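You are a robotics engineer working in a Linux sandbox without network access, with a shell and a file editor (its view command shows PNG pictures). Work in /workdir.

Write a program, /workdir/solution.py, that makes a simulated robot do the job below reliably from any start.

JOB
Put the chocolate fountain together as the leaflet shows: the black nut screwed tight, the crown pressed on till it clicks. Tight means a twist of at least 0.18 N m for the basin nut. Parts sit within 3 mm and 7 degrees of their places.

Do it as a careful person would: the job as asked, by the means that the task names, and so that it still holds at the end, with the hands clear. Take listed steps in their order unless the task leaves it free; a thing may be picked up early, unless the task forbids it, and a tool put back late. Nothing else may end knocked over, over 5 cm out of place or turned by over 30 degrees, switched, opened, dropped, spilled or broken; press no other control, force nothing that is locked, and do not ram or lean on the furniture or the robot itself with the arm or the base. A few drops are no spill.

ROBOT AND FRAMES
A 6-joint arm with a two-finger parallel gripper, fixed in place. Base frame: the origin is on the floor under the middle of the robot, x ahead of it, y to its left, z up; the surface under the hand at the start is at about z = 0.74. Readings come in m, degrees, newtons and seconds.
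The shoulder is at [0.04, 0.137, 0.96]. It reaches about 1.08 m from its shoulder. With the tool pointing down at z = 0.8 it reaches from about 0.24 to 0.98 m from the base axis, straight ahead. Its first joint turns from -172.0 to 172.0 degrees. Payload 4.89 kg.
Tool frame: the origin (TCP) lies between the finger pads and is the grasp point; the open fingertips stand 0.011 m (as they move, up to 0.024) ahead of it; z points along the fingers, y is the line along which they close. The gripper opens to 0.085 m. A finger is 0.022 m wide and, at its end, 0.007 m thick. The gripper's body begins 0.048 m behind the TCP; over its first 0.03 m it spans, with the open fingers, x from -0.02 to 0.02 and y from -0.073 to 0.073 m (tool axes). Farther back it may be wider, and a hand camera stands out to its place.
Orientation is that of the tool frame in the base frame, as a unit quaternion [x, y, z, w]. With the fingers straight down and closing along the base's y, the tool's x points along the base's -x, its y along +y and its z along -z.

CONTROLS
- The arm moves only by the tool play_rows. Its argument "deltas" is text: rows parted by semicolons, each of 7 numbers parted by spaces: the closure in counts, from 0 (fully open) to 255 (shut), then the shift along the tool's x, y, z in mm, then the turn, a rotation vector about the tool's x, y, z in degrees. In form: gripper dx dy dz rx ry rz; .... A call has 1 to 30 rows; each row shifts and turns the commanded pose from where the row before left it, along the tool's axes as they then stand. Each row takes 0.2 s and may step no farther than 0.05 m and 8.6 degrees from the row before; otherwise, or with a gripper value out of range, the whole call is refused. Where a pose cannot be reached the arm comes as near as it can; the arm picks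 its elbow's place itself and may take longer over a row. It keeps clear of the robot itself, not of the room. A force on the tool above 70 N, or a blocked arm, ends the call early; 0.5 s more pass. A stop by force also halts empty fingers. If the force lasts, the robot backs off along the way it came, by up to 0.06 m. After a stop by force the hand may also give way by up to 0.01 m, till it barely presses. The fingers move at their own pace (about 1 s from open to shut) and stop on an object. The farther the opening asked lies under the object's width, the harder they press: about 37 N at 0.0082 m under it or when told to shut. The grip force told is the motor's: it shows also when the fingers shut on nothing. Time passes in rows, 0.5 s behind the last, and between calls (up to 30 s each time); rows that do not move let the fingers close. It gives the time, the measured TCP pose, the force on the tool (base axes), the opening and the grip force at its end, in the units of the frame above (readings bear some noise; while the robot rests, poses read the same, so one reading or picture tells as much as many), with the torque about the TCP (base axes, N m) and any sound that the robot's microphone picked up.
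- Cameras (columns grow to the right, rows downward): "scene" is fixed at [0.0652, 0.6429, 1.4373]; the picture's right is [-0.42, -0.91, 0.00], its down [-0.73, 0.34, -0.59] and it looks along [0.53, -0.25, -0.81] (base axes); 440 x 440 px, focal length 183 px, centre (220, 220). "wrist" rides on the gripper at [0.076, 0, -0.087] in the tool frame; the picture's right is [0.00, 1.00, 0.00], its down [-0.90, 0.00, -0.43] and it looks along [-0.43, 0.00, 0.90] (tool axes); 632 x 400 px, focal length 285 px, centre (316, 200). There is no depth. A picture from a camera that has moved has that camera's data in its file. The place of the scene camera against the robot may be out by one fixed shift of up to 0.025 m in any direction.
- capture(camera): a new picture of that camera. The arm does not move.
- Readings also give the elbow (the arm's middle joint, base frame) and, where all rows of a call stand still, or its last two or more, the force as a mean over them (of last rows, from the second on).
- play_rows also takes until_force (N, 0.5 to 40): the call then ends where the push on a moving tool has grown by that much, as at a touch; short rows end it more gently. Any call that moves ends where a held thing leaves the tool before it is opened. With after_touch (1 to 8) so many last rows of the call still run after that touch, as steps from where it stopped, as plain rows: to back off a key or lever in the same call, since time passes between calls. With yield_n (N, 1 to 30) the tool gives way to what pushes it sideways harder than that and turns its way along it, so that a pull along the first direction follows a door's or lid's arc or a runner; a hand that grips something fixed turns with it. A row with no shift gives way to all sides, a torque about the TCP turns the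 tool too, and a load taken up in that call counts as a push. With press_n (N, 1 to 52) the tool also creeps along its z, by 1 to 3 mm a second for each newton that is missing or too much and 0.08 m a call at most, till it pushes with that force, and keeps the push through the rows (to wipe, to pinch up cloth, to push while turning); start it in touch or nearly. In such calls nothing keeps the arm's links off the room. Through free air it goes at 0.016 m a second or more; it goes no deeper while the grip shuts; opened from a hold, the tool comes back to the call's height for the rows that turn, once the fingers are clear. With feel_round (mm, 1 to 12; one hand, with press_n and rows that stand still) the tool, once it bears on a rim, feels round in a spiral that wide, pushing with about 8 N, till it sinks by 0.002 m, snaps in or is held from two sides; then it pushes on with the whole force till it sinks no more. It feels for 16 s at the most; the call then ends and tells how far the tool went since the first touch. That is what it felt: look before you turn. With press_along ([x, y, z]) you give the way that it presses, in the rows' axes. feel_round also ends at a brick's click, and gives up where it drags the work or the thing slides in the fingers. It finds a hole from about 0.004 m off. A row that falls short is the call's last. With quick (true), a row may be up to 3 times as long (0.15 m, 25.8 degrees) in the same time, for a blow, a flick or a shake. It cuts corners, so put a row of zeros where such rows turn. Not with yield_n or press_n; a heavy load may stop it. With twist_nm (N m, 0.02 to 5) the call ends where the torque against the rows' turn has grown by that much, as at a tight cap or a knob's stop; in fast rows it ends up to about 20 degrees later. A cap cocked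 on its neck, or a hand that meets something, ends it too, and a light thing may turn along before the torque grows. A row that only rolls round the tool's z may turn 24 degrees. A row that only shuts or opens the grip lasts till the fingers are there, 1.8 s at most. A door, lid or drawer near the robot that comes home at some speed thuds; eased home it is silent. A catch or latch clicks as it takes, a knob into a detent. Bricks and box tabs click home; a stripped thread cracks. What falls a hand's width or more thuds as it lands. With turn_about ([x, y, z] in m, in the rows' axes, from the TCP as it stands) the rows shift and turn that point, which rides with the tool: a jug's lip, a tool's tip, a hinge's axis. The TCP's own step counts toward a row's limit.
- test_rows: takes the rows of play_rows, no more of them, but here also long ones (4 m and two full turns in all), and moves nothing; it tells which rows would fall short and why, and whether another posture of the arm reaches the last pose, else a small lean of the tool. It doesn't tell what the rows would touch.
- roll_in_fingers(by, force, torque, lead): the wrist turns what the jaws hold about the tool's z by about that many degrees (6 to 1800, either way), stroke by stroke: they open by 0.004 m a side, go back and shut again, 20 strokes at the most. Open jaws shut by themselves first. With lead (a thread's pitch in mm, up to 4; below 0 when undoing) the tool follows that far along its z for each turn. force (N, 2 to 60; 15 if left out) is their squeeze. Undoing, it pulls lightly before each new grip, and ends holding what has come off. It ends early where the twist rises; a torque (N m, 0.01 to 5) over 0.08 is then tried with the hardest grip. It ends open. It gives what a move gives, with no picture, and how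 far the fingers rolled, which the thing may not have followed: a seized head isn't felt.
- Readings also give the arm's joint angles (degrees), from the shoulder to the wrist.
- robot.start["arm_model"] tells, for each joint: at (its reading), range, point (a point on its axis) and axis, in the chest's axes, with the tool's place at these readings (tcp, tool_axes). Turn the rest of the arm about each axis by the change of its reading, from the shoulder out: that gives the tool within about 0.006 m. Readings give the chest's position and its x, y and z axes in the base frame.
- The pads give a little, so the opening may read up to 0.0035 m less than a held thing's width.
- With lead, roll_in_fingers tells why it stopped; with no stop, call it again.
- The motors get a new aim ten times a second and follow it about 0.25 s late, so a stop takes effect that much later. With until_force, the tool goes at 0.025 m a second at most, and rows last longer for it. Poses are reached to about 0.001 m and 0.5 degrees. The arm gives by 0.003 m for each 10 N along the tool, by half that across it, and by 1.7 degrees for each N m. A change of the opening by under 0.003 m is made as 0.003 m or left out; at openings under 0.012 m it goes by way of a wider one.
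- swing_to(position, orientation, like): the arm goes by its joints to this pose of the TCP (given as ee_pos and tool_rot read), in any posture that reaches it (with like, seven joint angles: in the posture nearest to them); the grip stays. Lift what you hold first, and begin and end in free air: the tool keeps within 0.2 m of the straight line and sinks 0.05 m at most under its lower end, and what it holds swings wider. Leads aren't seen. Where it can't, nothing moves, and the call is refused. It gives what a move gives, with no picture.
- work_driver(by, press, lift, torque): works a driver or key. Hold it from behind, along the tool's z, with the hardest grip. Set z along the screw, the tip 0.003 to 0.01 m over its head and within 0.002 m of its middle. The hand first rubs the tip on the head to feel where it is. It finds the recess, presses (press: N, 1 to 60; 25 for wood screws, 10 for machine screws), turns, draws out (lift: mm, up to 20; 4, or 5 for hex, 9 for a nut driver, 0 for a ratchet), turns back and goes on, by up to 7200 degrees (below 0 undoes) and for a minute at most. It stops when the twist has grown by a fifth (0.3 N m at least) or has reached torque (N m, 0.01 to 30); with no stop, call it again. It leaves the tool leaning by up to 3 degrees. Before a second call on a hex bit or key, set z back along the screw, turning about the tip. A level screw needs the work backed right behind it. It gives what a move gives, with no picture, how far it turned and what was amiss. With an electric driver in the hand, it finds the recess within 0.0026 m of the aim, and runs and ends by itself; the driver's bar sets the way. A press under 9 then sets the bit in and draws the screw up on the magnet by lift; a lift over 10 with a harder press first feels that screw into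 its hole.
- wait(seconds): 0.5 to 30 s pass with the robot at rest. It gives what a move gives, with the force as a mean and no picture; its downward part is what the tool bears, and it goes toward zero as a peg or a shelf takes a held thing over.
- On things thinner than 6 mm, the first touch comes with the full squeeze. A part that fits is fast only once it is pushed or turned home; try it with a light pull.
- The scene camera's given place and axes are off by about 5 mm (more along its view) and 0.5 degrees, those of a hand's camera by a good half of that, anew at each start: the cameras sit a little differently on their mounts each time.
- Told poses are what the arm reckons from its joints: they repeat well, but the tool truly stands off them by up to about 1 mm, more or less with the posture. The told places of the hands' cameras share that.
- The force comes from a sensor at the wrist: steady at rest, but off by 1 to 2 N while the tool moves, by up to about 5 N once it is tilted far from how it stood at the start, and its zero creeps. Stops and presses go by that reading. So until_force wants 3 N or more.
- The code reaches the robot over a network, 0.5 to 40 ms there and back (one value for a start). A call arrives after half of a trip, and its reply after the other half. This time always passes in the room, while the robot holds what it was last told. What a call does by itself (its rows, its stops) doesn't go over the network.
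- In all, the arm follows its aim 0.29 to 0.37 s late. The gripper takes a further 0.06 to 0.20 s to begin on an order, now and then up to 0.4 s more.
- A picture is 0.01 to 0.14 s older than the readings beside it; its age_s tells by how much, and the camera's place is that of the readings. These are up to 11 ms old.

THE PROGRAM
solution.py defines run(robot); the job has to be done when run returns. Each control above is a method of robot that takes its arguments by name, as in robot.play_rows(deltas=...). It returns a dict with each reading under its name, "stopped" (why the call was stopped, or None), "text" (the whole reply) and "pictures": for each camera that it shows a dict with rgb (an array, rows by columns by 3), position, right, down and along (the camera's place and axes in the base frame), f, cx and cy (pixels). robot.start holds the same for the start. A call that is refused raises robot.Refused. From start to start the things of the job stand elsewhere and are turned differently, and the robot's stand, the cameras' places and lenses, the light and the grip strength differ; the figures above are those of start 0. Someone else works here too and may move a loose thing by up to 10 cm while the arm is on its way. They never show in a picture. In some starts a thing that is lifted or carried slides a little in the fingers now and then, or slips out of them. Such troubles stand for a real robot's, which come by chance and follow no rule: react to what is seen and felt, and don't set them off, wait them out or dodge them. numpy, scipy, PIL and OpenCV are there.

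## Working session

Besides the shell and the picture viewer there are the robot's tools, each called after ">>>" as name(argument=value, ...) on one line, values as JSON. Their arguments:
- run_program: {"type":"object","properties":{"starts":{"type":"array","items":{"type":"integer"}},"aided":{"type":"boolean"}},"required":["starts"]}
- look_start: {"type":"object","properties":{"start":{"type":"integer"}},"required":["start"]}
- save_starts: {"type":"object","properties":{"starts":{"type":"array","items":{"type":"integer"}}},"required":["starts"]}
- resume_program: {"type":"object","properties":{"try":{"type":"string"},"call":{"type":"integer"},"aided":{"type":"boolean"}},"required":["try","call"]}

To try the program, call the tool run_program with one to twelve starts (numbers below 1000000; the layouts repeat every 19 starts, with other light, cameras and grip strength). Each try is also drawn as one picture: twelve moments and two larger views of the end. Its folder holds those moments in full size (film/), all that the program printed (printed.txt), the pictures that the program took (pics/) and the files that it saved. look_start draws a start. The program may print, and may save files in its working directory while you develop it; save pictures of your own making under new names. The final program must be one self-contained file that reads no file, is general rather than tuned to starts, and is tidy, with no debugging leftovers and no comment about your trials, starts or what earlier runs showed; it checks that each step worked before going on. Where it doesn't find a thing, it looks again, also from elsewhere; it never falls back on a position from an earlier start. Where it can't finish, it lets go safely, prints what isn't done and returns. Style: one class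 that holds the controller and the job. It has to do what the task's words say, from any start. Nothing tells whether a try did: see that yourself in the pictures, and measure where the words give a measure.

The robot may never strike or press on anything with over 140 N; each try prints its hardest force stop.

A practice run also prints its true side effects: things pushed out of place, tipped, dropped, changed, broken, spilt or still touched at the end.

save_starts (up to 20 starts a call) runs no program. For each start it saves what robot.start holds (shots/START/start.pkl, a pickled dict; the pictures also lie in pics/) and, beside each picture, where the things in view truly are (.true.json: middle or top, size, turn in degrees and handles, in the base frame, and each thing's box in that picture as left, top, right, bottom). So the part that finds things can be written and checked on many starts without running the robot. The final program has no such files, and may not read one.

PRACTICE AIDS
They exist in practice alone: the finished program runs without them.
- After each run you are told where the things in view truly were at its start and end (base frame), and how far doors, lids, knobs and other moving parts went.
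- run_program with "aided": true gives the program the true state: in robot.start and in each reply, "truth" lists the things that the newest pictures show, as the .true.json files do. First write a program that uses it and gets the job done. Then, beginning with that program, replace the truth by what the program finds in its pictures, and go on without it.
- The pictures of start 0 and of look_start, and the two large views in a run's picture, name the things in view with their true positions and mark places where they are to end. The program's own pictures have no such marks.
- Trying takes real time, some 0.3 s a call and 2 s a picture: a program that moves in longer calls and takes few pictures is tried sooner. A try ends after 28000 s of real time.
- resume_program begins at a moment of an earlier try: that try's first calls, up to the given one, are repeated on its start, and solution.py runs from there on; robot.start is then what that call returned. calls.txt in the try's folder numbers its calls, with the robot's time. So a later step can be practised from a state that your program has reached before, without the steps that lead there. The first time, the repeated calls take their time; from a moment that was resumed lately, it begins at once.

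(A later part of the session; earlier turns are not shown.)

```bash
cd /workdir; sed -n 520,1040p solution.py
```

```text
    free, found = free_pixels(view), []
    hiding = [body for body in (*bodies, *others) if body.name in OUTLINES]
    for body in bodies:
        points, tangents = edges_of(body, view, spacing)
        keep = sample(free, project(view, points)) > 0
        keep[keep] = in_sight(points[keep], view.camera[:3, 3], hiding)
        found.append(np.hstack([points, tangents])[keep])
    points, tangents = np.hsplit(np.concatenate(found), 2)
    return (points, *project_edges(view, points, tangents))


def pixel_rates(view, points, normals):
    """How many pixels each edge moves along its normal for a metre's shift of its point."""
    local = (points - view.camera[:3, 3]) @ view.camera[:3, :3]
    rates = np.column_stack([normals, -(normals * local[:, :2]).sum(1) / local[:, 2]]) * view.focal / local[:, 2:]
    return rates @ view.camera[:3, :3].T


def twist_rates(points, rates, frame):
    return np.hstack([rates @ frame[:3, :3], np.cross(points - frame[:3, 3], rates) @ frame[:3, :3]])


def edge_offsets(view, pixels, normals, reach):
    """How far along its normal the picture's edge lies from each pixel, and a weight for it (zero for none)."""
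    steps = np.arange(-reach - 0.5, reach + 0.51, 0.5)
    slopes = sample(view.slopes, pixels[:, None] + steps[:, None] * normals[:, None])
    nx, ny = normals[:, None, :1], normals[:, None, 1:]
    across = np.sqrt(((slopes[..., :3] * nx + slopes[..., 3:] * ny) ** 2).mean(-1))
    along = np.sqrt(((slopes[..., :3] * ny - slopes[..., 3:] * nx) ** 2).mean(-1))
    before, here, after = across[:, :-2], across[:, 1:-1], across[:, 2:]
    trust = (here > before) * (here >= after) * here ** 2 / (here ** 2 + 8 * along[:, 1:-1] ** 2 + 0.02 ** 2)
    best = np.arange(len(pixels)), np.argmax(trust * np.sqrt(here) * np.exp(-(steps[1:-1] / reach) ** 2), axis=1)
    curve = np.minimum(before[best] - 2 * here[best] + after[best], -1e-9)
    return steps[1:-1][best[1]] + np.clip(0.25 * (before[best] - after[best]) / curve, -0.25, 0.25), trust[best]


def robust_solve(rates, offsets, trust, spread, so_far, scale):
    """The change of some unknowns that lays the edges on the picture's; `spread` is how far they may be off."""
    free = np.asarray(spread) > 0
    rates, stiffness = rates[:, free], (1.5 / np.asarray(spread)[free]) ** 2
    change, weights = np.zeros(len(free)), trust
    for _ in range(6):
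        change[free] = np.linalg.solve((rates.T * weights) @ rates + np.diag(stiffness),
                                       (rates.T * weights) @ offsets - stiffness * so_far[free])
        weights = trust / (1 + ((offsets - rates @ change[free]) / scale) ** 2)
    return change


def agreement(view, pixels, normals, blur):
    """About 1 where the picture has an edge with this normal within `blur` pixels, about 0 in clutter."""
    ridges = sample(cv2.GaussianBlur(view.ridges, (0, 0), blur) * (2.5 * blur), pixels)
    nx, ny = normals[..., 0], normals[..., 1]
    return np.minimum(ridges[..., 0] * (nx ** 2 - ny ** 2) + ridges[..., 1] * 2 * nx * ny, 1)


def borne_out(sights, bodies):
    """The bodies' edge points in all the sights, and how well the pictures agree with each.

    A sight is a view together with the other bodies that may be in the way in it.
    """
    found = []
    for view, others in sights:
        points, pixels, normals = visible_edges(view, bodies, others)
        near = np.linalg.norm(points - view.camera[:3, 3], axis=1) < 0.17
        loosely, closely = (agreement(view, pixels, normals, blur) for blur in (1.8, 1))
        found.append((points, np.where(near, loosely, closely)))
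    return map(np.concatenate, zip(*found))


def support(sights, bodies):
    """The share of the bodies' edges that the pictures bear out, and on how many points that rests."""
    _, shares = borne_out(sights, bodies)
    return shares.sum() / (len(shares) + 10), len(shares)


def best_supported(sights, options):
    return max(((support(sights, bodies)[0], bodies) for bodies in options), key=lambda pair: pair[0], default=(0, []))


def best_twist(sights, bodies, twists, blur, frame=None):
    """The bodies after that one of the twists (in `frame`, else the first body's) which suits the pictures best."""
    frame = bodies[0].pose if frame is None else frame
    moves = frame @ nudge(twists) @ np.linalg.inv(frame)
    total, count = np.zeros(len(moves)), np.zeros(len(moves))
    for view, others in sights:
        points, _, normals = visible_edges(view, bodies, others, spacing=7)
        pixels = project(view, carried(moves, points))
        shown = sample(free_pixels(view), pixels) > 0
        total, count = total + (agreement(view, pixels, normals, blur) * shown).sum(1), count + shown.sum(1)
    return [moved(body, moves[np.argmax(total / (count + 0.3 * count.max() + 1))]) for body in bodies]


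def refine(sights, bodies, spread, frame=None, reaches=(3, 2, 1.5)):
    """The bodies, moved as one till their edges lie on those of the pictures."""
    frame, so_far = bodies[0].pose if frame is None else frame, np.zeros(6)
    for reach in reaches:
        rows = []
        for view, others in sights:
            points, pixels, normals = visible_edges(view, bodies, others)
            rows.append((twist_rates(points, pixel_rates(view, points, normals), frame),
                         *edge_offsets(view, pixels, normals, reach)))
        change = robust_solve(*map(np.concatenate, zip(*rows)), spread, so_far, reach / 3)
        so_far += change
        move = frame @ nudge(change) @ np.linalg.inv(frame)
        bodies, frame = [moved(body, move) for body in bodies], move @ frame
    return bodies


def with_flights(sights, bodies):
    """The bodies and, where the auger is among them, its flights, turned as suits the pictures best."""
    options = [[*bodies, Body('flights', pose)] for body in bodies if body.name == 'auger'
               for pose in body.pose @ spins(10)]
    return best_supported(sights, options)[1] or bodies


def level_frame(body):
    """The frame with z up at the body's middle; its x heads as the axis of a lying body does."""
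    return pose_of(middle_of(body), turn(math.atan2(*body.pose[1::-1, 2]) * is_lying(body) * UP))


def lean_to_fit(sights, stand, auger, flights):
    """The auger in its stand: as it is, or leaning in the hole if that suits the pictures plainly better."""
    sights = [(view, [*others, stand]) for view, others in sights]
    hole, steps = pose_of(on_axis(auger, STAND_HEIGHT / 2)), np.linspace(-0.1, 0.1, 13)
    options = [best_twist(sights, [auger, Body('flights', pose)], grid(0, 0, 0, steps, steps, 0), 1.3, hole)
               for pose in auger.pose @ spins(8)]
    bodies = refine(sights, best_supported(sights, options)[1], [MM, MM, 0.2 * MM, 0.01, 0.01, 0.2])
    if support(sights, bodies)[0] < support(sights, [auger, flights])[0] + 0.1:
        bodies = [auger, flights]
    return Fit(*support(sights, bodies), [stand, bodies[0]])


def slide_to_fit(sights, stack, reach=0):
    """A stack that rests on something level, slid till it fits the pictures, and how well it then does.

    With a `reach`, all places that near are tried first.
    """
    frame, turnable = level_frame(stack[0]), stack[0].name == 'stand' or is_lying(stack[0])
    bodies = with_flights(sights, stack)
    if reach:
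        steps = np.linspace(-1, 1, 9)
        twists = grid(reach * steps, reach * steps, MM * np.arange(-1, 2), 0, 0, 0.1 * steps if turnable else 0)
        bodies = best_twist(sights, bodies, twists, 1.5, frame)
    bodies = refine(sights, bodies, [4 * MM, 4 * MM, 0.3 * MM, 0, 0, 0.1 * turnable], frame)
    if [body.name for body in stack] == ['stand', 'auger']:
        return lean_to_fit(sights, *bodies)
    return Fit(*support(sights, bodies), bodies[:len(stack)])


def on_plane(view, pixels, height):
    rays = np.column_stack([(pixels - view.centre) / view.focal, np.ones(len(pixels))]) @ view.camera[:3, :3].T
    eye = view.camera[:3, 3]
    return eye[:2] + rays[:, :2] * ((height - eye[2]) / np.minimum(rays[:, 2], -1e-3))[:, None]


def unexplained(view, bodies, height):
    """The view without the edges that belong to these bodies, which stand on a level plane."""
    ridges = view.ridges.copy()
    rows, columns = np.nonzero(np.linalg.norm(ridges, axis=-1) > 0.1)
    spots = np.insert(on_plane(view, np.column_stack([columns, rows]), height), 2, height, axis=1)
    known = ~in_sight(spots, view.camera[:3, 3], bodies, margin=2.5 * MM)
    ridges[rows[known], columns[known]] = 0
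    return view._replace(ridges=ridges)


def edges_on_plane(view, height):
    """The picture's thin edges cast on a level plane: their places, directions and the lengths they count for."""
    ridges = view.ridges @ [1, 1j] * free_pixels(view)
    rows, columns = np.nonzero(np.abs(ridges) > 0.2)
    pixels, ridges = np.column_stack([columns, rows]), ridges[rows, columns]
    spots = on_plane(view, pixels, height)
    steps = on_plane(view, pixels + level(np.angle(ridges) / 2 + np.pi / 2)[:, :2], height) - spots
    return spots, steps, np.abs(ridges) * np.minimum(np.linalg.norm(steps, axis=1), 2.5 * MM)


def peaks_of(values, count, window=7):
    tops = np.argwhere(values == ndimage.maximum_filter(values, window))
    return tops[np.argsort(-values[tuple(tops.T)])[:count]]


def ring_centres(views, rings, middle, reach, count):
    """The likeliest places of an upright axis with these rings (radius, z), by the votes of all edge pixels."""
    cell = 2 * MM
    bins = int(2 * reach / cell)
    corner = middle[:2] - reach
    total = 0
    for radius, height in rings:
        spots, steps, weights = map(np.concatenate, zip(*(edges_on_plane(view, height) for view in views)))
        votes = np.zeros((bins, bins), np.float32)
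        for side in (-radius, radius):
            cells = np.floor((spots + side * unit(steps) @ [[0, 1], [-1, 0]] - corner) / cell).astype(int)
            inside = np.all((cells >= 0) & (cells < bins), axis=1)
            np.add.at(votes, tuple(cells[inside].T), weights[inside])
        blur = 1 + radius / 0.06
        sharp = cv2.GaussianBlur(votes, (0, 0), blur) - cv2.GaussianBlur(votes, (0, 0), 4 * blur)
        total = total + blur * np.sqrt(np.maximum(sharp, 0))
    return corner + (peaks_of(total, count) + 0.5) * cell


def square_poses(views, height, middle, reach, count):
    """The likeliest places and headings of the stand's top, by the votes of all edge pixels."""
    cell, headings = 3 * MM, 48
    bins = int(2 * reach / cell)
    corner = middle[:2] - reach
    votes = np.zeros(headings * bins * bins)
    for view in views:
        spots, steps, weights = edges_on_plane(view, height)
        for side in (-1, 1):
            ahead = side * unit(steps)
            heading = np.round(np.arctan2(ahead[:, 1], ahead[:, 0]) / (2 * np.pi) * headings).astype(int) % headings
            along = np.linspace(-0.45, 0.45, 20)[:, None, None]
            cells = np.floor((spots + STAND_WIDTH * (along * ahead + ahead @ [[0, 0.5], [-0.5, 0]]) - corner) / cell)
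            inside = np.all((cells >= 0) & (cells < bins), axis=-1)
            index = (heading * bins + cells[..., 0]) * bins + cells[..., 1]
            votes += np.bincount(index[inside].astype(int), (weights * inside)[inside], len(votes))
    votes = ndimage.gaussian_filter(votes.reshape(headings, bins, bins).astype(np.float32), 0.8, mode='wrap')
    total = np.sqrt(votes).reshape(4, -1, bins, bins).sum(0)
    return [(corner + (top + 0.5) * cell, total[:, top[0], top[1]].argmax() * 2 * np.pi / headings)
            for top in peaks_of(total.max(0), count)]


def patch_poses(views, body, middle, reach, count):
    """The likeliest places and headings of a lying body, which shows as a patch full of edges on the bare table."""
    cell, headings = 3 * MM, np.arange(48) * np.pi / 48
    bins = int(2 * reach / cell)
    corner, (radius, length) = middle[:2] - reach, size_of(body.name)
    spots, _, weights = map(np.concatenate, zip(*(edges_on_plane(view, middle_of(body)[2]) for view in views)))
    density = np.histogram2d(*((spots - corner) / cell).T, bins, [[0, bins]] * 2, weights=weights)[0]
    offsets, votes = (np.moveaxis(np.indices((81, 81)), 0, -1) - 40) * cell, []
    for heading in headings:
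        along, across = (np.abs(offsets @ level(heading + angle)[:2]) for angle in (0, np.pi / 2))
        beyond = np.hypot(np.maximum(along - max(length / 2 - radius, 0), 0), across) - radius
        patch, border = beyond < 0, (beyond > 6 * MM) & (beyond < 25 * MM)
        kernel = patch / patch.sum() - 1.5 * border / border.sum()
        votes.append(cv2.filter2D(density, -1, kernel, borderType=cv2.BORDER_CONSTANT))
    votes = ndimage.gaussian_filter(np.array(votes), (0, 0.7, 0.7))
    return [(corner + (top + 0.5) * cell, headings[votes[:, top[0], top[1]].argmax()])
            for top in peaks_of(votes.max(0), count, 15)]


def straight_lines(views, height, count):
    """The longest straight edges on a level plane, each as its normal's heading and its distance from the origin."""
    spots, steps, weights = map(np.concatenate, zip(*(edges_on_plane(view, height) for view in views)))
    cell, bins, headings = 4 * MM, 400, np.radians(np.arange(360))
    votes = np.zeros((len(headings), bins))
    for tally, normal in zip(votes, level(headings)[:, :2]):
        cells = (spots @ normal / cell).astype(int)
        fitting = (np.abs(unit(steps) @ normal) < 0.12) & (cells > 0) & (cells < bins)
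        tally += np.bincount(cells[fitting], weights[fitting], bins)
    return [(headings[row], (column + 0.5) * cell) for row, column in peaks_of(votes, count)]


def candidates(stack, sights, middle, reach, count):
    """A stack of bodies, slid to each place within `reach` of `middle` where the pictures hint at it."""
    lowest, views = stack[0], [view for view, _ in sights]
    if is_lying(lowest):
        return [found for centre, heading in patch_poses(views, lowest, middle, reach, count // 2)
                for found in turn_to_fit(sights, lowest, centre, heading)]
    if lowest.name == 'stand':
        stack = [moved(body, pose_of(axes=lowest.pose[:3, :3].T)) for body in stack]
        places = square_poses(views, foot_of(lowest)[2] + STAND_HEIGHT, middle, reach, count)
    else:
        rings = [(radius * MM, on_axis(body, height * MM)[2]) for body in stack for radius, height in RINGS[body.name]]
        places = [(centre, 0) for centre in ring_centres(views, rings, middle, reach, count)]
    back = pose_of(-middle_of(stack[0]) * [1, 1, 0])
    return [[moved(body, pose_of([*centre, 0], turn(heading * UP)) @ back) for body in stack]
            for centre, heading in places]


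def turn_to_fit(sights, body, centre, heading):
    """The two best ways to lay a body near the centre; a long one lies about along the heading."""
    radius, length = size_of(body.name)
    if length > 3 * radius:
        headings = heading + np.array([0, np.pi])
        twists = grid(np.arange(-24, 25, 2) * MM, np.arange(-6, 6.1, 1.5) * MM, 0, 0, 0, np.linspace(-0.12, 0.12, 13))
    else:
        headings = np.arange(24) * np.pi / 12
        twists = grid(np.arange(-14, 15, 2) * MM, np.arange(-14, 15, 2) * MM, 0, 0, 0, [-0.09, 0, 0.09])
    frames = pose_of([*centre, middle_of(body)[2]], turn(headings[:, None] * UP))
    back = np.linalg.inv(level_frame(body))
    options = [best_twist(sights, [moved(body, frame @ back)], twists, 1.3, frame) for frame in frames]
    return sorted(options, key=lambda bodies: -support(sights, bodies)[0])[:2]


def find_leaflets(sights, table):
    """The leaflets on their boards: long straight edges on the table, with a leaning side at one end at least."""
    rated = []
    for heading, distance in straight_lines([view for view, _ in sights], table, 30):
        board = Body('leaflet', pose_of(distance * level(heading) + table * UP, turn((heading - np.pi / 2) * UP)))
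        face = board.pose[:3, :3] @ [0, -math.cos(BOARD_LEAN), math.sin(BOARD_LEAN)]
        facing = [sight for sight in sights if (sight[0].camera[:3, 3] - foot_of(board)) @ face > 0.15]
        if not facing:
            continue
        slides = np.arange(-1, 1, 5 * MM)[:, None] * board.pose[:3, 0]
        points, tangents = edges_of(board, facing[0][0]._replace(camera=shifted(board.pose, 0.6 * UP)), 6)
        total = 0
        for view, _ in facing:
            pixels, normals = project_edges(view, points + slides[:, None], tangents)
            total = total + ((agreement(view, pixels, normals, 2) - 0.2) * sample(free_pixels(view), pixels)).sum(1)
        board = Body('leaflet', shifted(board.pose, slides[np.argmax(total)]))
        board, = refine(facing, [board], [0.01, 0.01, 0, 0, 0, 0.03], reaches=(5, 3, 2))
        points, shares = borne_out(facing, [board])
        at_foot = points[:, 2] < table + MM
        if min(shares[part].sum() / (part.sum() + 20) for part in (at_foot, ~at_foot)) > 0.3:
            rated.append((shares.sum(), board))
    boards = []
    for _, board in sorted(rated, key=lambda pair: -pair[0]):
        if all(np.linalg.norm(foot_of(board) - foot_of(other)) > 0.35 for other in boards):
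            boards.append(board)
    return boards


def calibrate(views, bodies):
    """Adjusts the camera's mount, the table's height and the bodies' places till all the views agree.

    Returns the correction of the mount and the bodies.
    """
    spread = np.r_[3 * MM, 3 * MM, 5 * MM, 0.006, 0.006, 0.006, 1.5 * MM, np.full(2 * len(bodies), 0.02)]
    so_far = np.zeros(len(spread))
    for reach in (6, 6, 4, 4, 3, 2, 2, 1.5, 1.5):
        rows = []
        for view in views:
            view = view._replace(camera=view.camera @ nudge(so_far[:6]))
            for index, body in enumerate(bodies):
                points, pixels, normals = visible_edges(view, [body], [other for other in bodies if other is not body])
                rates, row = pixel_rates(view, points, normals), np.zeros((len(points), len(spread)))
                row[:, :6], row[:, 6] = -twist_rates(points, rates, view.camera), rates[:, 2]
                row[:, 7 + 2 * index:9 + 2 * index] = rates[:, :2]
                rows.append((row, *edge_offsets(view, pixels, normals, reach)))
        change = robust_solve(*map(np.concatenate, zip(*rows)), spread, so_far, reach / 3)
        so_far += change
        bodies = [moved(body, pose_of([*shift, change[6]])) for body, shift in zip(bodies, change[7:].reshape(-1, 2))]
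    return nudge(so_far[:6]), bodies


# ---------------------------------------------------------------- the job

SPARE_OPENING, RELEASE_OPENING = 0.02, 0.014
HOVER = 0.015
TRAVEL_ROOM = 0.03
SURVEY_HEIGHT = 0.35
SURE, FAINT, HINT = 0.42, 0.25, 0.15  # shares of a thing's edges that the pictures have to bear out
TOUCH = 5


class FountainBuilder:
    """Drives the robot and keeps what it knows of the table: a body for each thing that it has seen."""

    def __init__(self, robot):
        self.robot = robot
        self.arm = read_arm(robot.start)
        self.table = TABLE
        self.things = {}
        self.fixtures = []
        self.vacated = []
        self.held = None
        self.lost = False
        self.nut_down = False
        self.done = []
        self.sounds = []
        self.closure = 0
        self.view = None
        self.note(robot.start)
        self.mount = np.linalg.inv(self.pose) @ told_camera(robot.start['pictures']['wrist'])

    # ------------------------------------------------------------ moving

    def note(self, reply):
        self.reading = reply
        self.pose = pose_of(reply['ee_pos'], Rotation.from_quat(reply['tool_rot']).as_matrix())
        self.opening = min(reply['finger_gap'], FULL_OPENING)
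        self.sounds.append(str(reply.get('heard')))
        if self.held and (self.opening < 2 * MM or 'left the tool' in str(reply.get('stopped'))):
            part, self.held = moved(self.held, self.pose), None
            self.things[part.name], self.lost = part, True
            raise RuntimeError(f'the {part.name} slipped out of the fingers')
        return reply

    def rows_through(self, poses):
        rows = []
        for before, after in zip([self.pose, *poses], poses):
            step = np.linalg.inv(before) @ after
            numbers = [*step[:3, 3] / MM, *Rotation.from_matrix(step[:3, :3]).as_rotvec(degrees=True)]
            rows.append(f'{self.closure} ' + ' '.join(f'{number:.3f}' for number in numbers))
        return rows

    def in_reach(self, poses):
        rows = self.rows_through(poses[::-(len(poses) // 30 + 1)][::-1])
        return 'fall short' not in self.robot.test_rows(deltas='; '.join(rows))['text']

    def play(self, poses, **options):
        """Runs through the poses, a row for each, and tells why it was stopped, if it was."""
        rows = self.rows_through(poses)
        for first in range(0, len(rows), 30):
            if self.note(self.robot.play_rows(deltas='; '.join(rows[first:first + 30]), **options))['stopped']:
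                break
        return self.reading['stopped']

    def line(self, goal, pace=0.02, **options):
        shift = goal[:3, 3] - self.pose[:3, 3]
        spin = Rotation.from_matrix(goal[:3, :3] @ self.pose[:3, :3].T).as_rotvec()
        count = int(max(np.linalg.norm(shift) / pace, np.linalg.norm(spin) / 0.1)) + 1
        part = np.r_[np.arange(1, count + 1) / count, 1][:, None]
        return self.play(pose_of(self.pose[:3, 3] + part * shift, turn(part * spin) @ self.pose[:3, :3]), **options)

    def rise(self, by, pace=0.02):
        self.line(shifted(self.pose, by * UP), pace)

    def set_fingers(self, opening):
        self.closure = int(round(255 * (1 - np.clip(opening / FULL_OPENING, 0, 1))))
        self.play([self.pose] * 2)

    def travel(self, goal):
        route = next(filter(self.in_reach, islice(self.routes(goal), 15)), None)
        if not route:
            raise RuntimeError('no free way for the arm')
        if self.play(route) or np.linalg.norm((self.pose - goal)[:3, 3]) > 0.01:
            raise RuntimeError('the arm was held up on its way')

    def routes(self, goal):
        """Lists of poses that lead to the goal with room to spare: the short first, and low where a part is carried."""
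        start, end = polar_state(self.arm, self.pose), polar_state(self.arm, goal)
        chance = np.random.default_rng(0)
        ways = [[start, end]]
        for height in self.table + np.arange(0.07, 0.56, 0.04):
            for radius in (1.1, 0.9, 0.8, 0.7, 0.55):
                lifted = [np.r_[min(s[0], radius), s[1], max(s[2], height), s[3:]] for s in (start, end)]
                ways.append([start, *lifted, end])
        for share, rise in grid((0.4, 0.55, 0.7, 0.85), (0, 0.03, 0.06)):
            via = start + share * (end - start)
            via[2] = start[2] + rise
            ways.append([start, np.r_[start[:2], via[2], start[3:]], via, end])
        for _ in range(300):
            vias = [start + (end - start) * chance.uniform(low, low + 0.4, 6) for low in (-0.1, 0.7)]
            for via, near in zip(vias, (start, end)):
                via[:4] += chance.normal([-0.03, 0, 0.08, 0], [0.08, 0.12, 0.08, 0.3])
                via[4:] = near[4:]
            ways.append([start, *vias, end])

        def cost(a, b):
            drop = (a[2] + b[2]) / 2 - self.table if self.held else 0
            return span(a, b) + 10 * drop * math.hypot(b[0] - a[0], a[0] * (b[1] - a[1]))

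        ways.sort(key=lambda way: sum(map(cost, way, way[1:])))
        at_ends = self.room(np.array([self.pose, goal]), self.opening, self.held)
        for wanted in (TRAVEL_ROOM, TRAVEL_ROOM / 3):
            for way in ways:
                states = np.concatenate([np.linspace(a, b, 2 * int(span(a, b) / 0.028 + 1) + 1)[1:]
                                         for a, b in zip(way, way[1:]) if span(a, b) > 1e-6] or [[end, end]])
                poses = polar_poses(self.arm, states)
                away = [np.linalg.norm(poses[:, :3, 3] - pose[:3, 3], axis=1) for pose in (self.pose, goal)]
                needed = np.minimum.reduce([np.full(len(poses), wanted)]
                                           + [max(room, -0.01) - 3 * MM + 0.15 * d for room, d in zip(at_ends, away)])
                if all((self.room(poses[first::4], self.opening, self.held) > needed[first::4]).all()
                       for first in (0, 2, 1, 3) if first < len(poses)):
                    yield [*poses[1::2], goal]

    # ------------------------------------------------------------ planning

    def coaxial(self, part):
        """The other things that stand on the same axis as this upright part."""
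        return [body for body in self.things.values()
                if body.name != part.name and apart(body, part) < 0.02 and max(tilt_of(body), tilt_of(part)) < 30]

    def stack(self, name):
        """The thing with all that stands on its axis, the lowest first."""
        return sorted([self.things[name], *self.coaxial(self.things[name])], key=lambda body: foot_of(body)[2])

    def room(self, poses, opening, held=None, fingered=(), without=()):
        """How far hand, arm and held part stay from everything at each pose; -1 where the arm can't go.

        The fingers' ends and the held part may be at the `fingered` things, and close to the table if some are named.
        """
        joints, balls = solve_arm(self.arm, poses)
        possible = np.all((joints > self.arm.limits[:, 0]) & (joints < self.arm.limits[:, 1]), axis=-1)
        result = np.full(possible.shape, -1.0)
        if not possible.any():
            return result
        local, ends = hand_points(round(opening, 3))
        hand = carried(poses[possible], local)
        groups = {'ends': (hand[:, ends], 0), 'hand': (hand[:, ~ends], 0), 'arm': (balls[possible], LINK_RADIUS)}
        if held:
            groups['held'] = (carried(poses[possible] @ held.pose, skin_of(held.name)), 0)
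        bodies = [body for body in self.things.values() if body.name not in without]
        bodies += [Body('knob', body.pose) for body in bodies if body.name == 'base']
        pan, lift = joints[possible][:, :2].T
        least = np.minimum(self.arm.upper * (lift - np.interp(pan, *BODY_LIMIT)), 0.05)
        for kind, (points, radius) in groups.items():
            at_work = fingered and kind in ('ends', 'held')
            gaps = [distance_to(fixture, points) for fixture in self.fixtures]
            gaps.append(np.where(points[..., 2] > self.table - MM, 1, -1) if at_work else points[..., 2] - self.table)
            if kind != 'arm':
                gaps.append(np.linalg.norm((points - self.arm.shoulder)[..., :2], axis=-1) - 0.22)
            for gap in gaps:
                least = np.minimum(least, gap.min(-1) - radius)
            middle = points.mean(1)
            extent = np.linalg.norm(points - middle[:, None], axis=-1).max() + radius + 0.05
            for body in bodies:
                near = distance_to(body, middle) < extent
                if near.any() and not (at_work and body.name in fingered):
                    least[near] = np.minimum(least[near], distance_to(body, points[near]).min(-1) - radius)
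        result[possible] = least
        return result

    def best_pose(self, part, poses, height, opening, least, held=None):
        """The best of these poses of the hand at a part that goes up or down by `height`: (merit, pose) or None."""
        fingered = [part.name] + [body.name for body in self.coaxial(part)]
        ways = shifted(poses[:, None], np.linspace(0, height, int(height / 0.03) + 2)[:, None] * UP)
        room = self.room(ways, opening, held, fingered, without=[part.name]).min(1)
        elbow, _, bend, roll = np.nan_to_num(solve_arm(self.arm, ways)[0]).T[2:]
        strain = (np.abs(roll) / 4 + 0.3 * np.abs(bend - np.pi / 2)
                  + np.maximum(elbow - 2.3, 0) + 6 * np.maximum(0.42 - elbow, 0)).max(0)
        merit = np.minimum(room / 0.004, 2 + np.minimum(room, 0.025) / 0.012) - strain - 8 * np.abs(poses[:, 2, 1])
        best = np.argmax(np.where(room > least, merit, -np.inf))
        return (merit[best], poses[best]) if room[best] > least else None

    def lift_for(self, part):
        """How far a part has to go up to be free of what it stands in or on."""
        tops = [on_axis(body, size_of(body.name)[1])[2] for body in self.coaxial(part)]
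        return max([0.04] + [top + HOVER - foot_of(part)[2] for top in tops])
```

```bash
cd /workdir; sed -n 1040,1560p solution.py
```

```text
    def seated(self, name):
        """The part as it is to sit on the fountain."""
        height = NUT_HOME if name == 'nut' and self.nut_down else STEPS[name].seat
        return Body(name, pose_of(foot_of(self.things['base']) + height * UP))

    def plan_fit(self, name, grasp, least=4 * MM):
        step, part = STEPS[name], self.seated(name)
        return self.best_pose(part, part.pose @ spins(48) @ grasp, step.entry + HOVER - step.seat,
                              step.width + RELEASE_OPENING, least)

    def plan_set_down(self):
        """The hand's pose that leaves the held part just over a free spot, as upright as it can be."""
        name, step = self.held.name, STEPS[self.held.name]
        grasp, opening = np.linalg.inv(self.held.pose), self.opening + SPARE_OPENING
        radius, height = size_of(name)
        places = [*self.vacated, foot_of(self.things['base'])]
        spots = [np.r_[(a + b)[:2] / 2, self.table + 4 * MM] for i, a in enumerate(self.vacated) for b in places[i:]]
        choices = [[at_rest(name, side * math.radians(tilt) * unit(grasp[:3, 1] * [1, 1, 0]), spot)
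                    for spot in spots for side in {-1 if tilt else 1, 1}]
                   for tilt in (step.rests if height > 3 * radius else (0, 20, 35, 48, 57, 65, 90))]
        if name == 'auger':
            choices.insert(0, [Body(name, pose_of(foot_of(self.things['stand']) + AUGER_FOOT * UP))])
        for parts in choices:
            plans = []
            for part in parts:
                if [body.name for body in self.coaxial(part)] in ([], ['stand'] * (name == 'auger')):
                    middle = pose_of(middle_of(part))
                    poses = middle @ spins(24) @ np.linalg.inv(middle) @ part.pose @ grasp
                    plans.append(self.best_pose(part, poses, self.lift_for(part), opening, 4 * MM, self.held))
            if any(plans):
                return max(filter(None, plans),
                           key=lambda plan: plan[0] - 4 * abs(polar_state(self.arm, plan[1])[0] - 0.65))[1]
        raise RuntimeError(f'no place to set the {name} down')

    def plan_pick(self, name):
        """The hand's pose at the part, the width it grips and its opening; if it can be, fit for the fountain too."""
        part = self.things[name]
        for tight, spare, least in ((False, SPARE_OPENING, 1.5 * MM), (True, SPARE_OPENING / 2, -2 * MM)):
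            options = []
            for grasp in grasps_for(name, tight):
                poses, opening = part.pose @ spins(48) @ grasp.pose, grasp.width + spare
                pick = self.best_pose(part, poses, self.lift_for(part), opening, least)
                if pick:
                    fit = self.plan_fit(name, grasp.pose) or (-20,)
                    merit = pick[0] if tight else min(pick[0], fit[0]) + 0.3 * max(pick[0], fit[0]) - grasp.cost
                    options.append((merit, pick[1], grasp.width, opening))
            if options:
                return max(options, key=lambda option: option[0])[1:]
        raise RuntimeError(f'no room to take the {name}')

    def aligned(self, pose, foot):
        """The pose nearest to this one in which the held part stands upright over `foot`."""
        axes = (pose @ self.held.pose)[:3, :3]
        return pose_of(foot, turn(swing(axes[:, 2], UP)) @ axes) @ np.linalg.inv(self.held.pose)

    def viewpoint(self, pose, bodies):
        """A free pose near this one, turned alike, from which the camera tells well where the bodies stand."""
        steps = np.linspace(-0.12, 0.12, 7)
        shifts = grid(steps, steps, [-0.1, -0.04, 0, 0.04, 0.09])
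        poses = shifted(pose, shifts)
        wanted = np.clip(self.room(pose[None], self.opening, self.held)[0] - MM, 0, TRAVEL_ROOM / 2)
        free = self.room(poses, self.opening, self.held) >= wanted
        best = 0, pose
        for candidate, distance in zip(poses[free], np.linalg.norm(shifts[free], axis=1)):
            view = self.view._replace(camera=candidate @ np.linalg.inv(self.view.tool) @ self.view.camera,
                                      tool=candidate, opening=self.opening)
            points, _, normals = visible_edges(view, bodies, self.sights([view], bodies)[0][1], spacing=12)
            depths = np.linalg.norm(points - view.camera[:3, 3], axis=1, keepdims=True)
            rates = pixel_rates(view, points, normals)[:, :2] * np.minimum(depths / 0.12, 1) ** 3
            merit = np.linalg.eigvalsh(rates.T @ rates)[0] * math.exp(-distance / 0.08)
            if merit > best[0]:
                best = merit, candidate
        return best[1]

    # ------------------------------------------------------------ looking

    def look(self):
        picture = self.robot.capture(camera='wrist')['pictures']['wrist']
        self.view = make_view(picture, self.pose, self.opening, self.mount)
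        return self.view

    def look_down(self, radius, bearing, height=SURVEY_HEIGHT, heading=0, lean=0):
        """Takes a view from this place, or from the nearest one on the same bearing where the arm has room."""
        shifts = grid(np.arange(-15, 16) * 0.02, 0, np.arange(4) * 0.05, 0, 0, 0)
        shifts = shifts[np.argsort(np.linalg.norm(shifts, axis=1))]
        poses = polar_poses(self.arm, shifts + [radius, bearing, self.table + height, heading, 0, lean])
        free = self.room(poses, self.opening, self.held) > TRAVEL_ROOM / 2
        if free.any():
            self.travel(poses[np.argmax(free)])
        return self.look()

    def polar_place(self, body):
        offset = middle_of(body) - self.arm.shoulder
        return math.hypot(*offset[:2]), math.atan2(offset[1], offset[0])

    def sights(self, views, bodies):
        """The views, each with all that could hide these bodies in it."""
        names = [body.name for body in bodies]
        others = [body for body in self.things.values() if body.name not in names]
        held = [self.held] if self.held and self.held.name not in names else []
        return [(view, others + [moved(body, view.tool) for body in held]) for view in views]

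    def guesses(self, name, lying=False):
        """The ways in which a thing may stand, or else lie, each as a stack."""
        if name not in STEPS or name in self.done:
            return [] if lying else [self.stack(name)]
        guesses = [[at_rest(name, [0, math.radians(tilt), 0], self.table * UP)] for tilt in STEPS[name].rests]
        if name == 'auger':
            stand = self.things['stand']
            guesses.append([stand, Body(name, pose_of(foot_of(stand) + AUGER_FOOT * UP))])
        return [stack for stack in guesses if is_lying(stack[0]) == lying]

    def locate(self, guesses, views, middle, reach, count=8, least=SURE):
        """Looks for each of the stacks in the views, and takes note of the one that fits best, if any does."""
        fits = []
        for stack in guesses:
            sights, lying = self.sights(views, stack), is_lying(stack[0])
            if lying:
                sights = [(unexplained(view, others + self.fixtures, self.table), others) for view, others in sights]
            fits += [slide_to_fit(sights, found, 2 * MM * lying)
                     for found in candidates(stack, sights, middle, reach, count) if self.has_place(found)]
        best = max((fit for fit in fits if fit.count > 40), default=Fit(0, 0, []), key=lambda fit: fit.share)
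        if best.share > least:
            self.things.update((body.name, body) for body in best.bodies)
        return best.share > least

    def has_place(self, stack):
        """Whether nothing else is known to be where the stack is."""
        names, radius = [body.name for body in stack], size_of(stack[0].name)[0]
        return (all(apart(stack[0], other) > 0.7 * (radius + size_of(other.name)[0])
                    for other in self.things.values() if other.name not in names)
                and all(distance_to(fixture, middle_of(stack[0])) > 0 for fixture in self.fixtures))

    def calibrated(self, views):
        """Corrects the camera's mount by the things that the views show, and gives the views as they then are."""
        change, bodies = calibrate(views, list(self.things.values()))
        self.things = {body.name: body for body in bodies}
        self.mount, self.table = self.mount @ change, foot_of(self.things['base'])[2]
        return [view._replace(camera=view.camera @ change) for view in views]

    def survey(self):
        """Finds the base, tunes the camera on it, and then finds the parts and what stands behind them."""
        ahead = polar_state(self.arm, self.pose)[1]
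        for swept in np.radians([0, 30, -30, 60, -60, 90, -90, 15, -15, 45, -45]):
            view = self.look_down(0.5, ahead + swept)
            if self.locate([[Body('base', pose_of(self.table * UP))]], [view], self.pose[:3, 3], 0.5):
                break
        else:
            raise RuntimeError('the base is nowhere to be seen')
        radius, bearing = self.polar_place(self.things['base'])
        fan = [(0.48, 38), (0.48, 12), (0.48, -15), (0.76, -15), (0.76, 12), (0.76, 38)]
        views = [self.look_down(out, bearing + math.radians(aside)) for out, aside in fan]
        self.locate([[self.things['base']]], views, foot_of(self.things['base']), 0.15)
        radius, bearing = self.polar_place(self.things['base'])
        views += [self.look_down(radius, bearing, 0.22, heading) for heading in np.radians([-100, 0, 100])]
        views.append(self.look_down(radius - 0.2, bearing, 0.22, lean=math.radians(35)))
        views = self.calibrated(views)
        further = [(0.86, 0), (0.86, -22), (0.86, 25), (0.62, -35), (0.38, -10), (0.38, 25), (0.62, 55), (0.62, 25)]
        while not self.find_parts(views):
            if not further:
                raise RuntimeError('not all the parts are to be seen')
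            out, aside = further.pop(0)
            views.append(self.look_down(out, bearing + math.radians(aside), SURVEY_HEIGHT - 0.03))
        views = self.calibrated(views)
        self.things['auger'] = Body('auger', pose_of(foot_of(self.things['stand']) + AUGER_FOOT * UP))
        self.fixtures = find_leaflets(self.sights(views, []), self.table)
        if self.fixtures:
            nearest = min(self.fixtures, key=lambda leaflet: distance_to(leaflet, foot_of(self.things['base'])))
            wall = Body('wall', nearest.pose @ pose_of([0, 0.19, 0]))
            if all(distance_to(wall, foot_of(body)) > 0.05 for body in self.things.values()):
                self.fixtures.append(wall)

    def find_parts(self, views):
        names = ('basin', 'large tier', 'tower', 'medium tier', 'stand', 'crown', 'small tier', 'nut')
        for name in names:
            for chosen in (views, views[-1:]):
                if name not in self.things:
                    self.locate([[Body(name, pose_of(self.table * UP))]], chosen, foot_of(self.things['base']), 0.6, 20)
        return all(name in self.things for name in names)

    def follow(self, name):
        """Brings a thing's place up to date by the newest view, and tells whether that shows it."""
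        stack = self.stack(name)
        if abs(bottom_of(stack[0]) - self.table) < 4 * MM:
            stack = [moved(body, pose_of((self.table - bottom_of(stack[0])) * UP)) for body in stack]
        sights = self.sights([self.view], stack)
        fit = max((slide_to_fit(sights, stack, reach) for reach in (0, 4 * MM)), key=lambda fit: fit.share)
        if fit.share < (HINT if is_lying(stack[0]) else SURE):
            return self.locate(self.guesses(name), [self.view], middle_of(stack[0]), 0.14) or fit.share > FAINT
        self.things.update((body.name, body) for body in fit.bodies)
        return True

    def watch_others(self, name):
        """Follows up any other thing that the newest view should show and doesn't."""
        for other in sorted({self.stack(other)[-1].name for other in self.things} - {self.stack(name)[-1].name}):
            stack = self.stack(other)
            share, count = support(self.sights([self.view], stack), stack)
            steep = unit(self.view.camera[:3, 3] - foot_of(stack[0]))[2] > 0.6
            if steep and count > 50 and share < 0.12:
                self.follow(other)

    def search(self, name):
        """Looks for a thing from above, first round its last place, then all over; tells whether it was found.

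        What seems to be the thing on its side is looked at from close by before it is believed.
        """
        radius, bearing = self.polar_place(self.things[name])
        ahead = self.polar_place(self.things['base'])[1]
        places = [(radius - 0.08, bearing), (radius - 0.18, bearing + 0.15), (radius, bearing - 0.15)]
        places += [(out, ahead + aside) for out in (0.76, 0.48) for aside in (-0.3, 0.15, 0.6)]
        views = []
        for out, aside in places:
            views.append(self.look_down(out, aside, SURVEY_HEIGHT + 0.1 * bool(self.held)))
            self.watch_others(name)
            if self.locate(self.guesses(name), views[-1:], self.pose[:3, 3], 0.35):
                return True
            fallen = self.guesses(name, lying=True)
            if len(views) > 1 and self.locate(fallen, views[-3:], self.pose[:3, 3], 0.25, least=HINT):
                radius, bearing = self.polar_place(self.things[name])
                close = [self.look_down(radius - 0.02, bearing, 0.14, heading) for heading in (-0.8, 0.8)]
                if self.locate(self.guesses(name) + fallen, close, middle_of(self.things[name]), 0.12, 4, FAINT):
                    return True
        return False

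    def whereabouts(self, name):
        """Looks at a thing anew, and tells whether it is 'there', has 'moved', is 'gone' or is 'hidden'."""
        before, stack = self.things[name], self.stack(name)
        self.look()
        if self.held:
            self.measure_grip()
        if support(self.sights([self.view], stack), stack)[1] < 30:
            return 'hidden'
        seen = self.follow(name)
        self.watch_others(name)
        return 'gone' if not seen else 'there' if astray(before, self.things[name]) < 6 * MM else 'moved'

    def confirm(self, name, pose, bodies=None):
        """Goes near the pose to look at a thing, and tells whether it is where it was. If not, finds it again."""
        before = self.things[name]
        self.travel(self.viewpoint(pose, bodies or self.stack(name)))
        if self.whereabouts(name) in ('gone', 'hidden') and not self.search(name):
            raise RuntimeError(f'the {name} is nowhere to be seen')
        return astray(before, self.things[name]) < 6 * MM

    def measure_grip(self):
        """Finds in the newest view how the part sits in the fingers. The farther a slide, the plainer it must show."""
        part = moved(self.held, self.pose)
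        sights = self.sights([self.view], [part])
        pinch, axis = carried(self.pose, (fingertip(self.opening) - 8 * MM) * UP)[0], part.pose[:3, 2]
        across = unit(np.cross(self.pose[:3, 1], axis))
        steps, starts = np.linspace(-1, 1, 13), [[part]]
        if part.name == 'basin':
            spread = [3 * MM, 2 * MM, 3 * MM, 0.1, 0.1, 0.1]
            twists = grid(6 * MM * steps[::2], 0, 6 * MM * steps[::2], 0.25 * steps, 0.25 * steps, 0)
        else:
            pinch = foot_of(part) + axis * (axis @ (pinch - foot_of(part)))
            spread = [3 * MM, 0.5 * MM, 3 * MM, 0.01, 0.05, 0.3]
            twists = grid(12 * MM * steps, 0, 12 * MM * steps, 0, 0.2 * steps, 0)
        if part.name == 'auger':
            spread = [MM, 0.5 * MM, 3 * MM, 0.01, 0.02, 0.3]
            twists = grid(2 * MM * steps[::6], 0, 6 * MM * steps, 0, 0.04 * steps[::2], 0)
            starts = [[part, Body('flights', pose)] for pose in part.pose @ spins(8)]
        if support(sights, starts[0])[1] < 60:
            return
        frame = pose_of(pinch, np.column_stack([across, np.cross(axis, across), axis]))
        share, (part, *_) = best_supported(sights, [refine(sights, start, spread, frame) for start in starts])
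        for scale in (1, 2.5):
            rough = [best_twist(sights, start, scale * twists, 1 + scale, frame) for start in starts]
            rival, (other, *_) = best_supported(sights, [refine(sights, bodies, spread, frame) for bodies in rough])
            if rival > max(share + min(15 * astray(part, other), 0.2), SURE + 0.05 * (scale - 1)):
                share, part = rival, other
            if share > 0.55:
                break
        if share > SURE - 0.05:
            self.held = moved(part, np.linalg.inv(self.pose))

    def measure_seat(self, name, pose):
        """Looks from near the pose how a part sits on the fountain, and tells whether it is in its place."""
        self.things[name] = self.seated(name)
        relative = shifted(pose, -foot_of(self.things['base']))
        for _ in range(3):
            if self.confirm('base', shifted(relative, foot_of(self.things['base'])), [self.things[name]]):
                break
        home = self.seated(name)
        sights = self.sights([self.view], [home])
        start = best_twist(sights, [home], grid(0, 0, np.arange(-7, 40) * MM, 0, 0, 0), 1.5)
        part, = refine(sights, start, [0.7 * MM, 0.7 * MM, 3 * MM, 0.03, 0.03, 0])
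        share = support(sights, [part])[0]
        at_home = support(sights, refine(sights, [home], [0.7 * MM, 0.7 * MM, 0.7 * MM, 0.01, 0.01, 0]))[0]
        if at_home > max(share - 0.08, 0.3) or share > 0.35 and astray(part, home) < 3.5 * MM:
            return True
        self.things[name], self.lost = part, share < 0.35
        return False

    # ------------------------------------------------------------ handling the parts

    def pick(self, name):
        """Takes a part from where it is and lifts it clear."""
        for _ in range(6):
            pose, width, opening = self.plan_pick(name)
            along = (np.linalg.inv(self.things[name].pose) @ pose)[2, 3]
            grasp, lift = shifted(pose, -on_axis(self.things[name], along)), self.lift_for(self.things[name])

            def over(height):
                return shifted(grasp, on_axis(self.things[name], along) + height * UP)

            self.set_fingers(opening)
            if not self.confirm(name, over(lift)):
                continue
            self.travel(over(lift))
            if self.whereabouts(name) in ('moved', 'gone'):
                continue
            if not self.line(over(0.015), 0.005, until_force=TOUCH):
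                self.line(over(0), 0.004, until_force=TOUCH)
            if self.whereabouts(name) == 'there' and np.linalg.norm((self.pose - over(0))[:3, 3]) < 6 * MM:
                self.line(over(0), 0.004, until_force=TOUCH)
                self.set_fingers(0)
                if abs(self.opening - width) < 4 * MM:
                    part = self.things.pop(name)
                    self.held = moved(part, np.linalg.inv(self.pose))
                    self.vacated.append(middle_of(part))
                    self.rise(lift, 0.01)
                    if is_lying(part):
                        self.look()
                        self.measure_grip()
                    return
                self.lost = self.opening < 2 * MM or is_lying(self.things[name])
                self.set_fingers(opening)
            self.rise(lift)
            if self.lost:
                break
        raise RuntimeError(f'the {name} could not be taken')

    def release(self):
        """Opens the fingers and lifts the hand off the part."""
        part, self.held = moved(self.held, self.pose), None
        self.things[part.name] = part
        self.set_fingers(max(self.opening, STEPS[part.name].width) + RELEASE_OPENING)
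        self.rise(self.lift_for(part))

    def set_down(self):
        """Puts the held part down again, to be taken anew."""
        for _ in range(3):
            pose, before = self.plan_set_down(), self.held
            self.travel(shifted(pose, self.lift_for(moved(self.held, pose)) * UP))
            self.look()
            self.measure_grip()
            if astray(before, self.held) < 6 * MM:
                break
        self.let_down()

    def let_down(self):
        """Lowers the held part straight down till it rests, and lets go of it."""
        part = moved(self.held, self.pose)
        self.line(shifted(self.pose, (self.table - 0.01 - bottom_of(part)) * UP), 0.004, until_force=TOUCH)
        self.lost = tilt_of(part) > 5
        self.release()

    def put_on(self, name):
        """Carries the held part to the fountain and lowers it into its place; tells whether it is there."""
        step, misses = STEPS[name], 0
        for _ in range(6):
            fit = self.plan_fit(name, np.linalg.inv(self.held.pose), least=MM)
            if not fit or misses == 3 or self.opening > step.width + 3 * MM:
                return False
            hover = shifted(fit[1], (step.entry + HOVER - step.seat) * UP)
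            if not self.confirm('base', hover):
                continue
            self.travel(self.aligned(hover, foot_of(self.things['base']) + (step.entry + HOVER) * UP))
            if self.whereabouts('base') in ('moved', 'gone'):
                continue
            if self.lower(name):
                return True
            self.rise(max(hover[2, 3] - self.pose[2, 3], 0.01), 0.01)
            misses += 1
        return False

    def lower(self, name):
        """Lowers the held part by feel; tells whether it is down.

        The nut, where it catches, feels round for its post. Other parts are eased and moved away from the push.
        """
        step, aside = STEPS[name], np.zeros(3)

        def down_to(height, pace):
            goal = self.aligned(self.pose, foot_of(self.things['base']) + aside + height * UP)
            return self.line(goal, pace, until_force=TOUCH)

        for _ in range(4):
            free = np.array(self.reading['force'])
            now = foot_of(moved(self.held, self.pose))[2] - foot_of(self.things['base'])[2]
            stages = sorted([step.entry + 3 * MM, step.seat + 0.04], reverse=True)
            touched = (any(down_to(height, 0.005) for height in stages if step.seat < height < now - 5 * MM)
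                       or down_to(step.seat - 5 * MM, 0.003))
            push = (self.reading['force'] - free) * [1, 1, 0]
            state = self.whereabouts('base')
            part = moved(self.held, self.pose)
            high = foot_of(part)[2] - foot_of(self.things['base'])[2] - step.seat
            if state == 'moved' or apart(part, self.things['base']) > 5 * MM or high < -3.5 * MM or tilt_of(part) > 8:
                return False
            if high < (4 if name == 'crown' else 2.5) * MM:
                return True
            if touched and name == 'nut':
                self.play([self.pose] * 10, press_n=6, feel_round=2, press_along=(-UP @ self.pose[:3, :3]).tolist())
            elif touched:
                self.rise(4 * MM, 0.004)
                aside = aside + 0.8 * MM * push / max(np.linalg.norm(push), 1)
        return high < step.entry - step.seat - 0.01

    def press_crown(self, since):
        """Presses the held crown down till it clicks, and tells whether it did."""
        for _ in range(3):
            if self.clicked(since):
                break
            self.line(shifted(self.pose, -4 * MM * UP), MM, until_force=12)
        return self.clicked(since)

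    def clicked(self, since):
        return any('snap' in sound or 'click' in sound for sound in self.sounds[since:])

    def tighten(self):
        """Screws the nut down from above, then tries its twist; tells whether it is tight and in its place."""
        opening, grasp = STEPS['nut'].width + RELEASE_OPENING, grasps_for('nut')[0].pose
        self.set_fingers(opening)
        fit = self.plan_fit('nut', grasp, least=MM)
        if not fit:
            raise RuntimeError('no room to turn the nut')
        relative = shifted(fit[1], -foot_of(self.things['base']))
        if not self.confirm('base', shifted(fit[1], 0.04 * UP)):
            return False
        self.travel(shifted(relative, foot_of(self.things['base']) + 0.03 * UP))
        self.line(shifted(relative, foot_of(self.things['base']) + 0.5 * MM * UP), 0.004, until_force=TOUCH)
        tight = self.whereabouts('base') != 'moved' and self.screw_down() and self.twist_holds()
        self.set_fingers(opening)
        self.rise(0.04)
        self.nut_down = self.nut_down or tight
        return self.measure_seat('nut', self.pose) and tight

    def screw_down(self):
        lowest = self.pose[2, 3] - (foot_of(self.things['nut']) - foot_of(self.things['base']))[2] + NUT_HOME - MM
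        for _ in range(4):
            lead = NUT_PITCH if self.pose[2, 3] > lowest else 0.01
            if self.note(self.robot.roll_in_fingers(by=720, lead=lead, torque=NUT_TWIST))['stopped']:
                return True
        return False

    def twist_holds(self):
        """Turns the gripped nut on slowly, and tells whether it bears the twist asked for."""
        self.rise(MM)
        self.set_fingers(0)
        turns = [self.pose @ pose_of(axes=turn(math.radians(angle) * UP)) for angle in range(1, 26)]
        return abs(self.opening - STEPS['nut'].width) < 4 * MM and bool(self.play(turns, twist_nm=0.2))

    # ------------------------------------------------------------ the whole

    def install(self, name):
        """One attempt to bring a part from wherever it is to its place; tells whether it is there."""
        if self.lost:
            self.find_lost(name)
        if not self.held:
            self.pick(name)
        since = len(self.sounds)
        if not self.put_on(name):
            self.set_down()
            return False
        fast = name != 'crown' or self.press_crown(since)
        self.release()
        return self.measure_seat(name, self.pose) and fast

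    def attempt(self, action, *arguments):
        """What the action gives, or False if it runs into trouble."""
        try:
            return action(*arguments)
        except (RuntimeError, self.robot.Refused) as trouble:
            print(f'Trouble: {trouble}.')
            return False

    def find_lost(self, name):
        """Looks for a part that has gone astray: on the table, else on the fountain."""
        self.set_fingers(STEPS[name].width + SPARE_OPENING)
        self.rise(0.04)
        self.things[name] = moved(self.things[name], pose_of((self.table - bottom_of(self.things[name])) * UP))
        if not self.search(name):
            fit = next(filter(None, (self.plan_fit(name, grasp.pose) for grasp in grasps_for(name))), None)
            self.lost = not fit
            if fit:
                self.measure_seat(name, shifted(fit[1], self.lift_for(self.seated(name)) * UP))
            if self.lost:
                raise RuntimeError(f'the {name} is nowhere to be seen')
        self.lost = False

    def assemble(self):
        self.survey()
        for name in STEPS:
            if not any(self.attempt(self.install, name) for _ in range(14)):
                raise RuntimeError(f'the {name} would not go on')
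            if name == 'nut' and not any(self.attempt(self.tighten) for _ in range(6)):
                raise RuntimeError('the nut would not come tight')
            self.done.append(name)
            print(f'The {name} is in place.')

    def build(self):
        """Does the job as far as it can be done, and ends with the hand empty and out of the way."""
        self.attempt(self.assemble)
        for way_down in (self.set_down, self.let_down):
            if self.held:
                self.attempt(way_down)
        self.attempt(self.withdraw)
        missing = [name for name in STEPS if name not in self.done]
        print(f'Not done: {", ".join(missing)}.' if missing else 'The fountain is together.')

    def withdraw(self):
        radius, bearing = polar_state(self.arm, self.pose)[:2]
        self.travel(polar_poses(self.arm, np.array([[min(radius, 0.5), bearing, self.table + 0.4, 0, 0, 0]]))[0])


def run(robot):
    FountainBuilder(robot).build()
```

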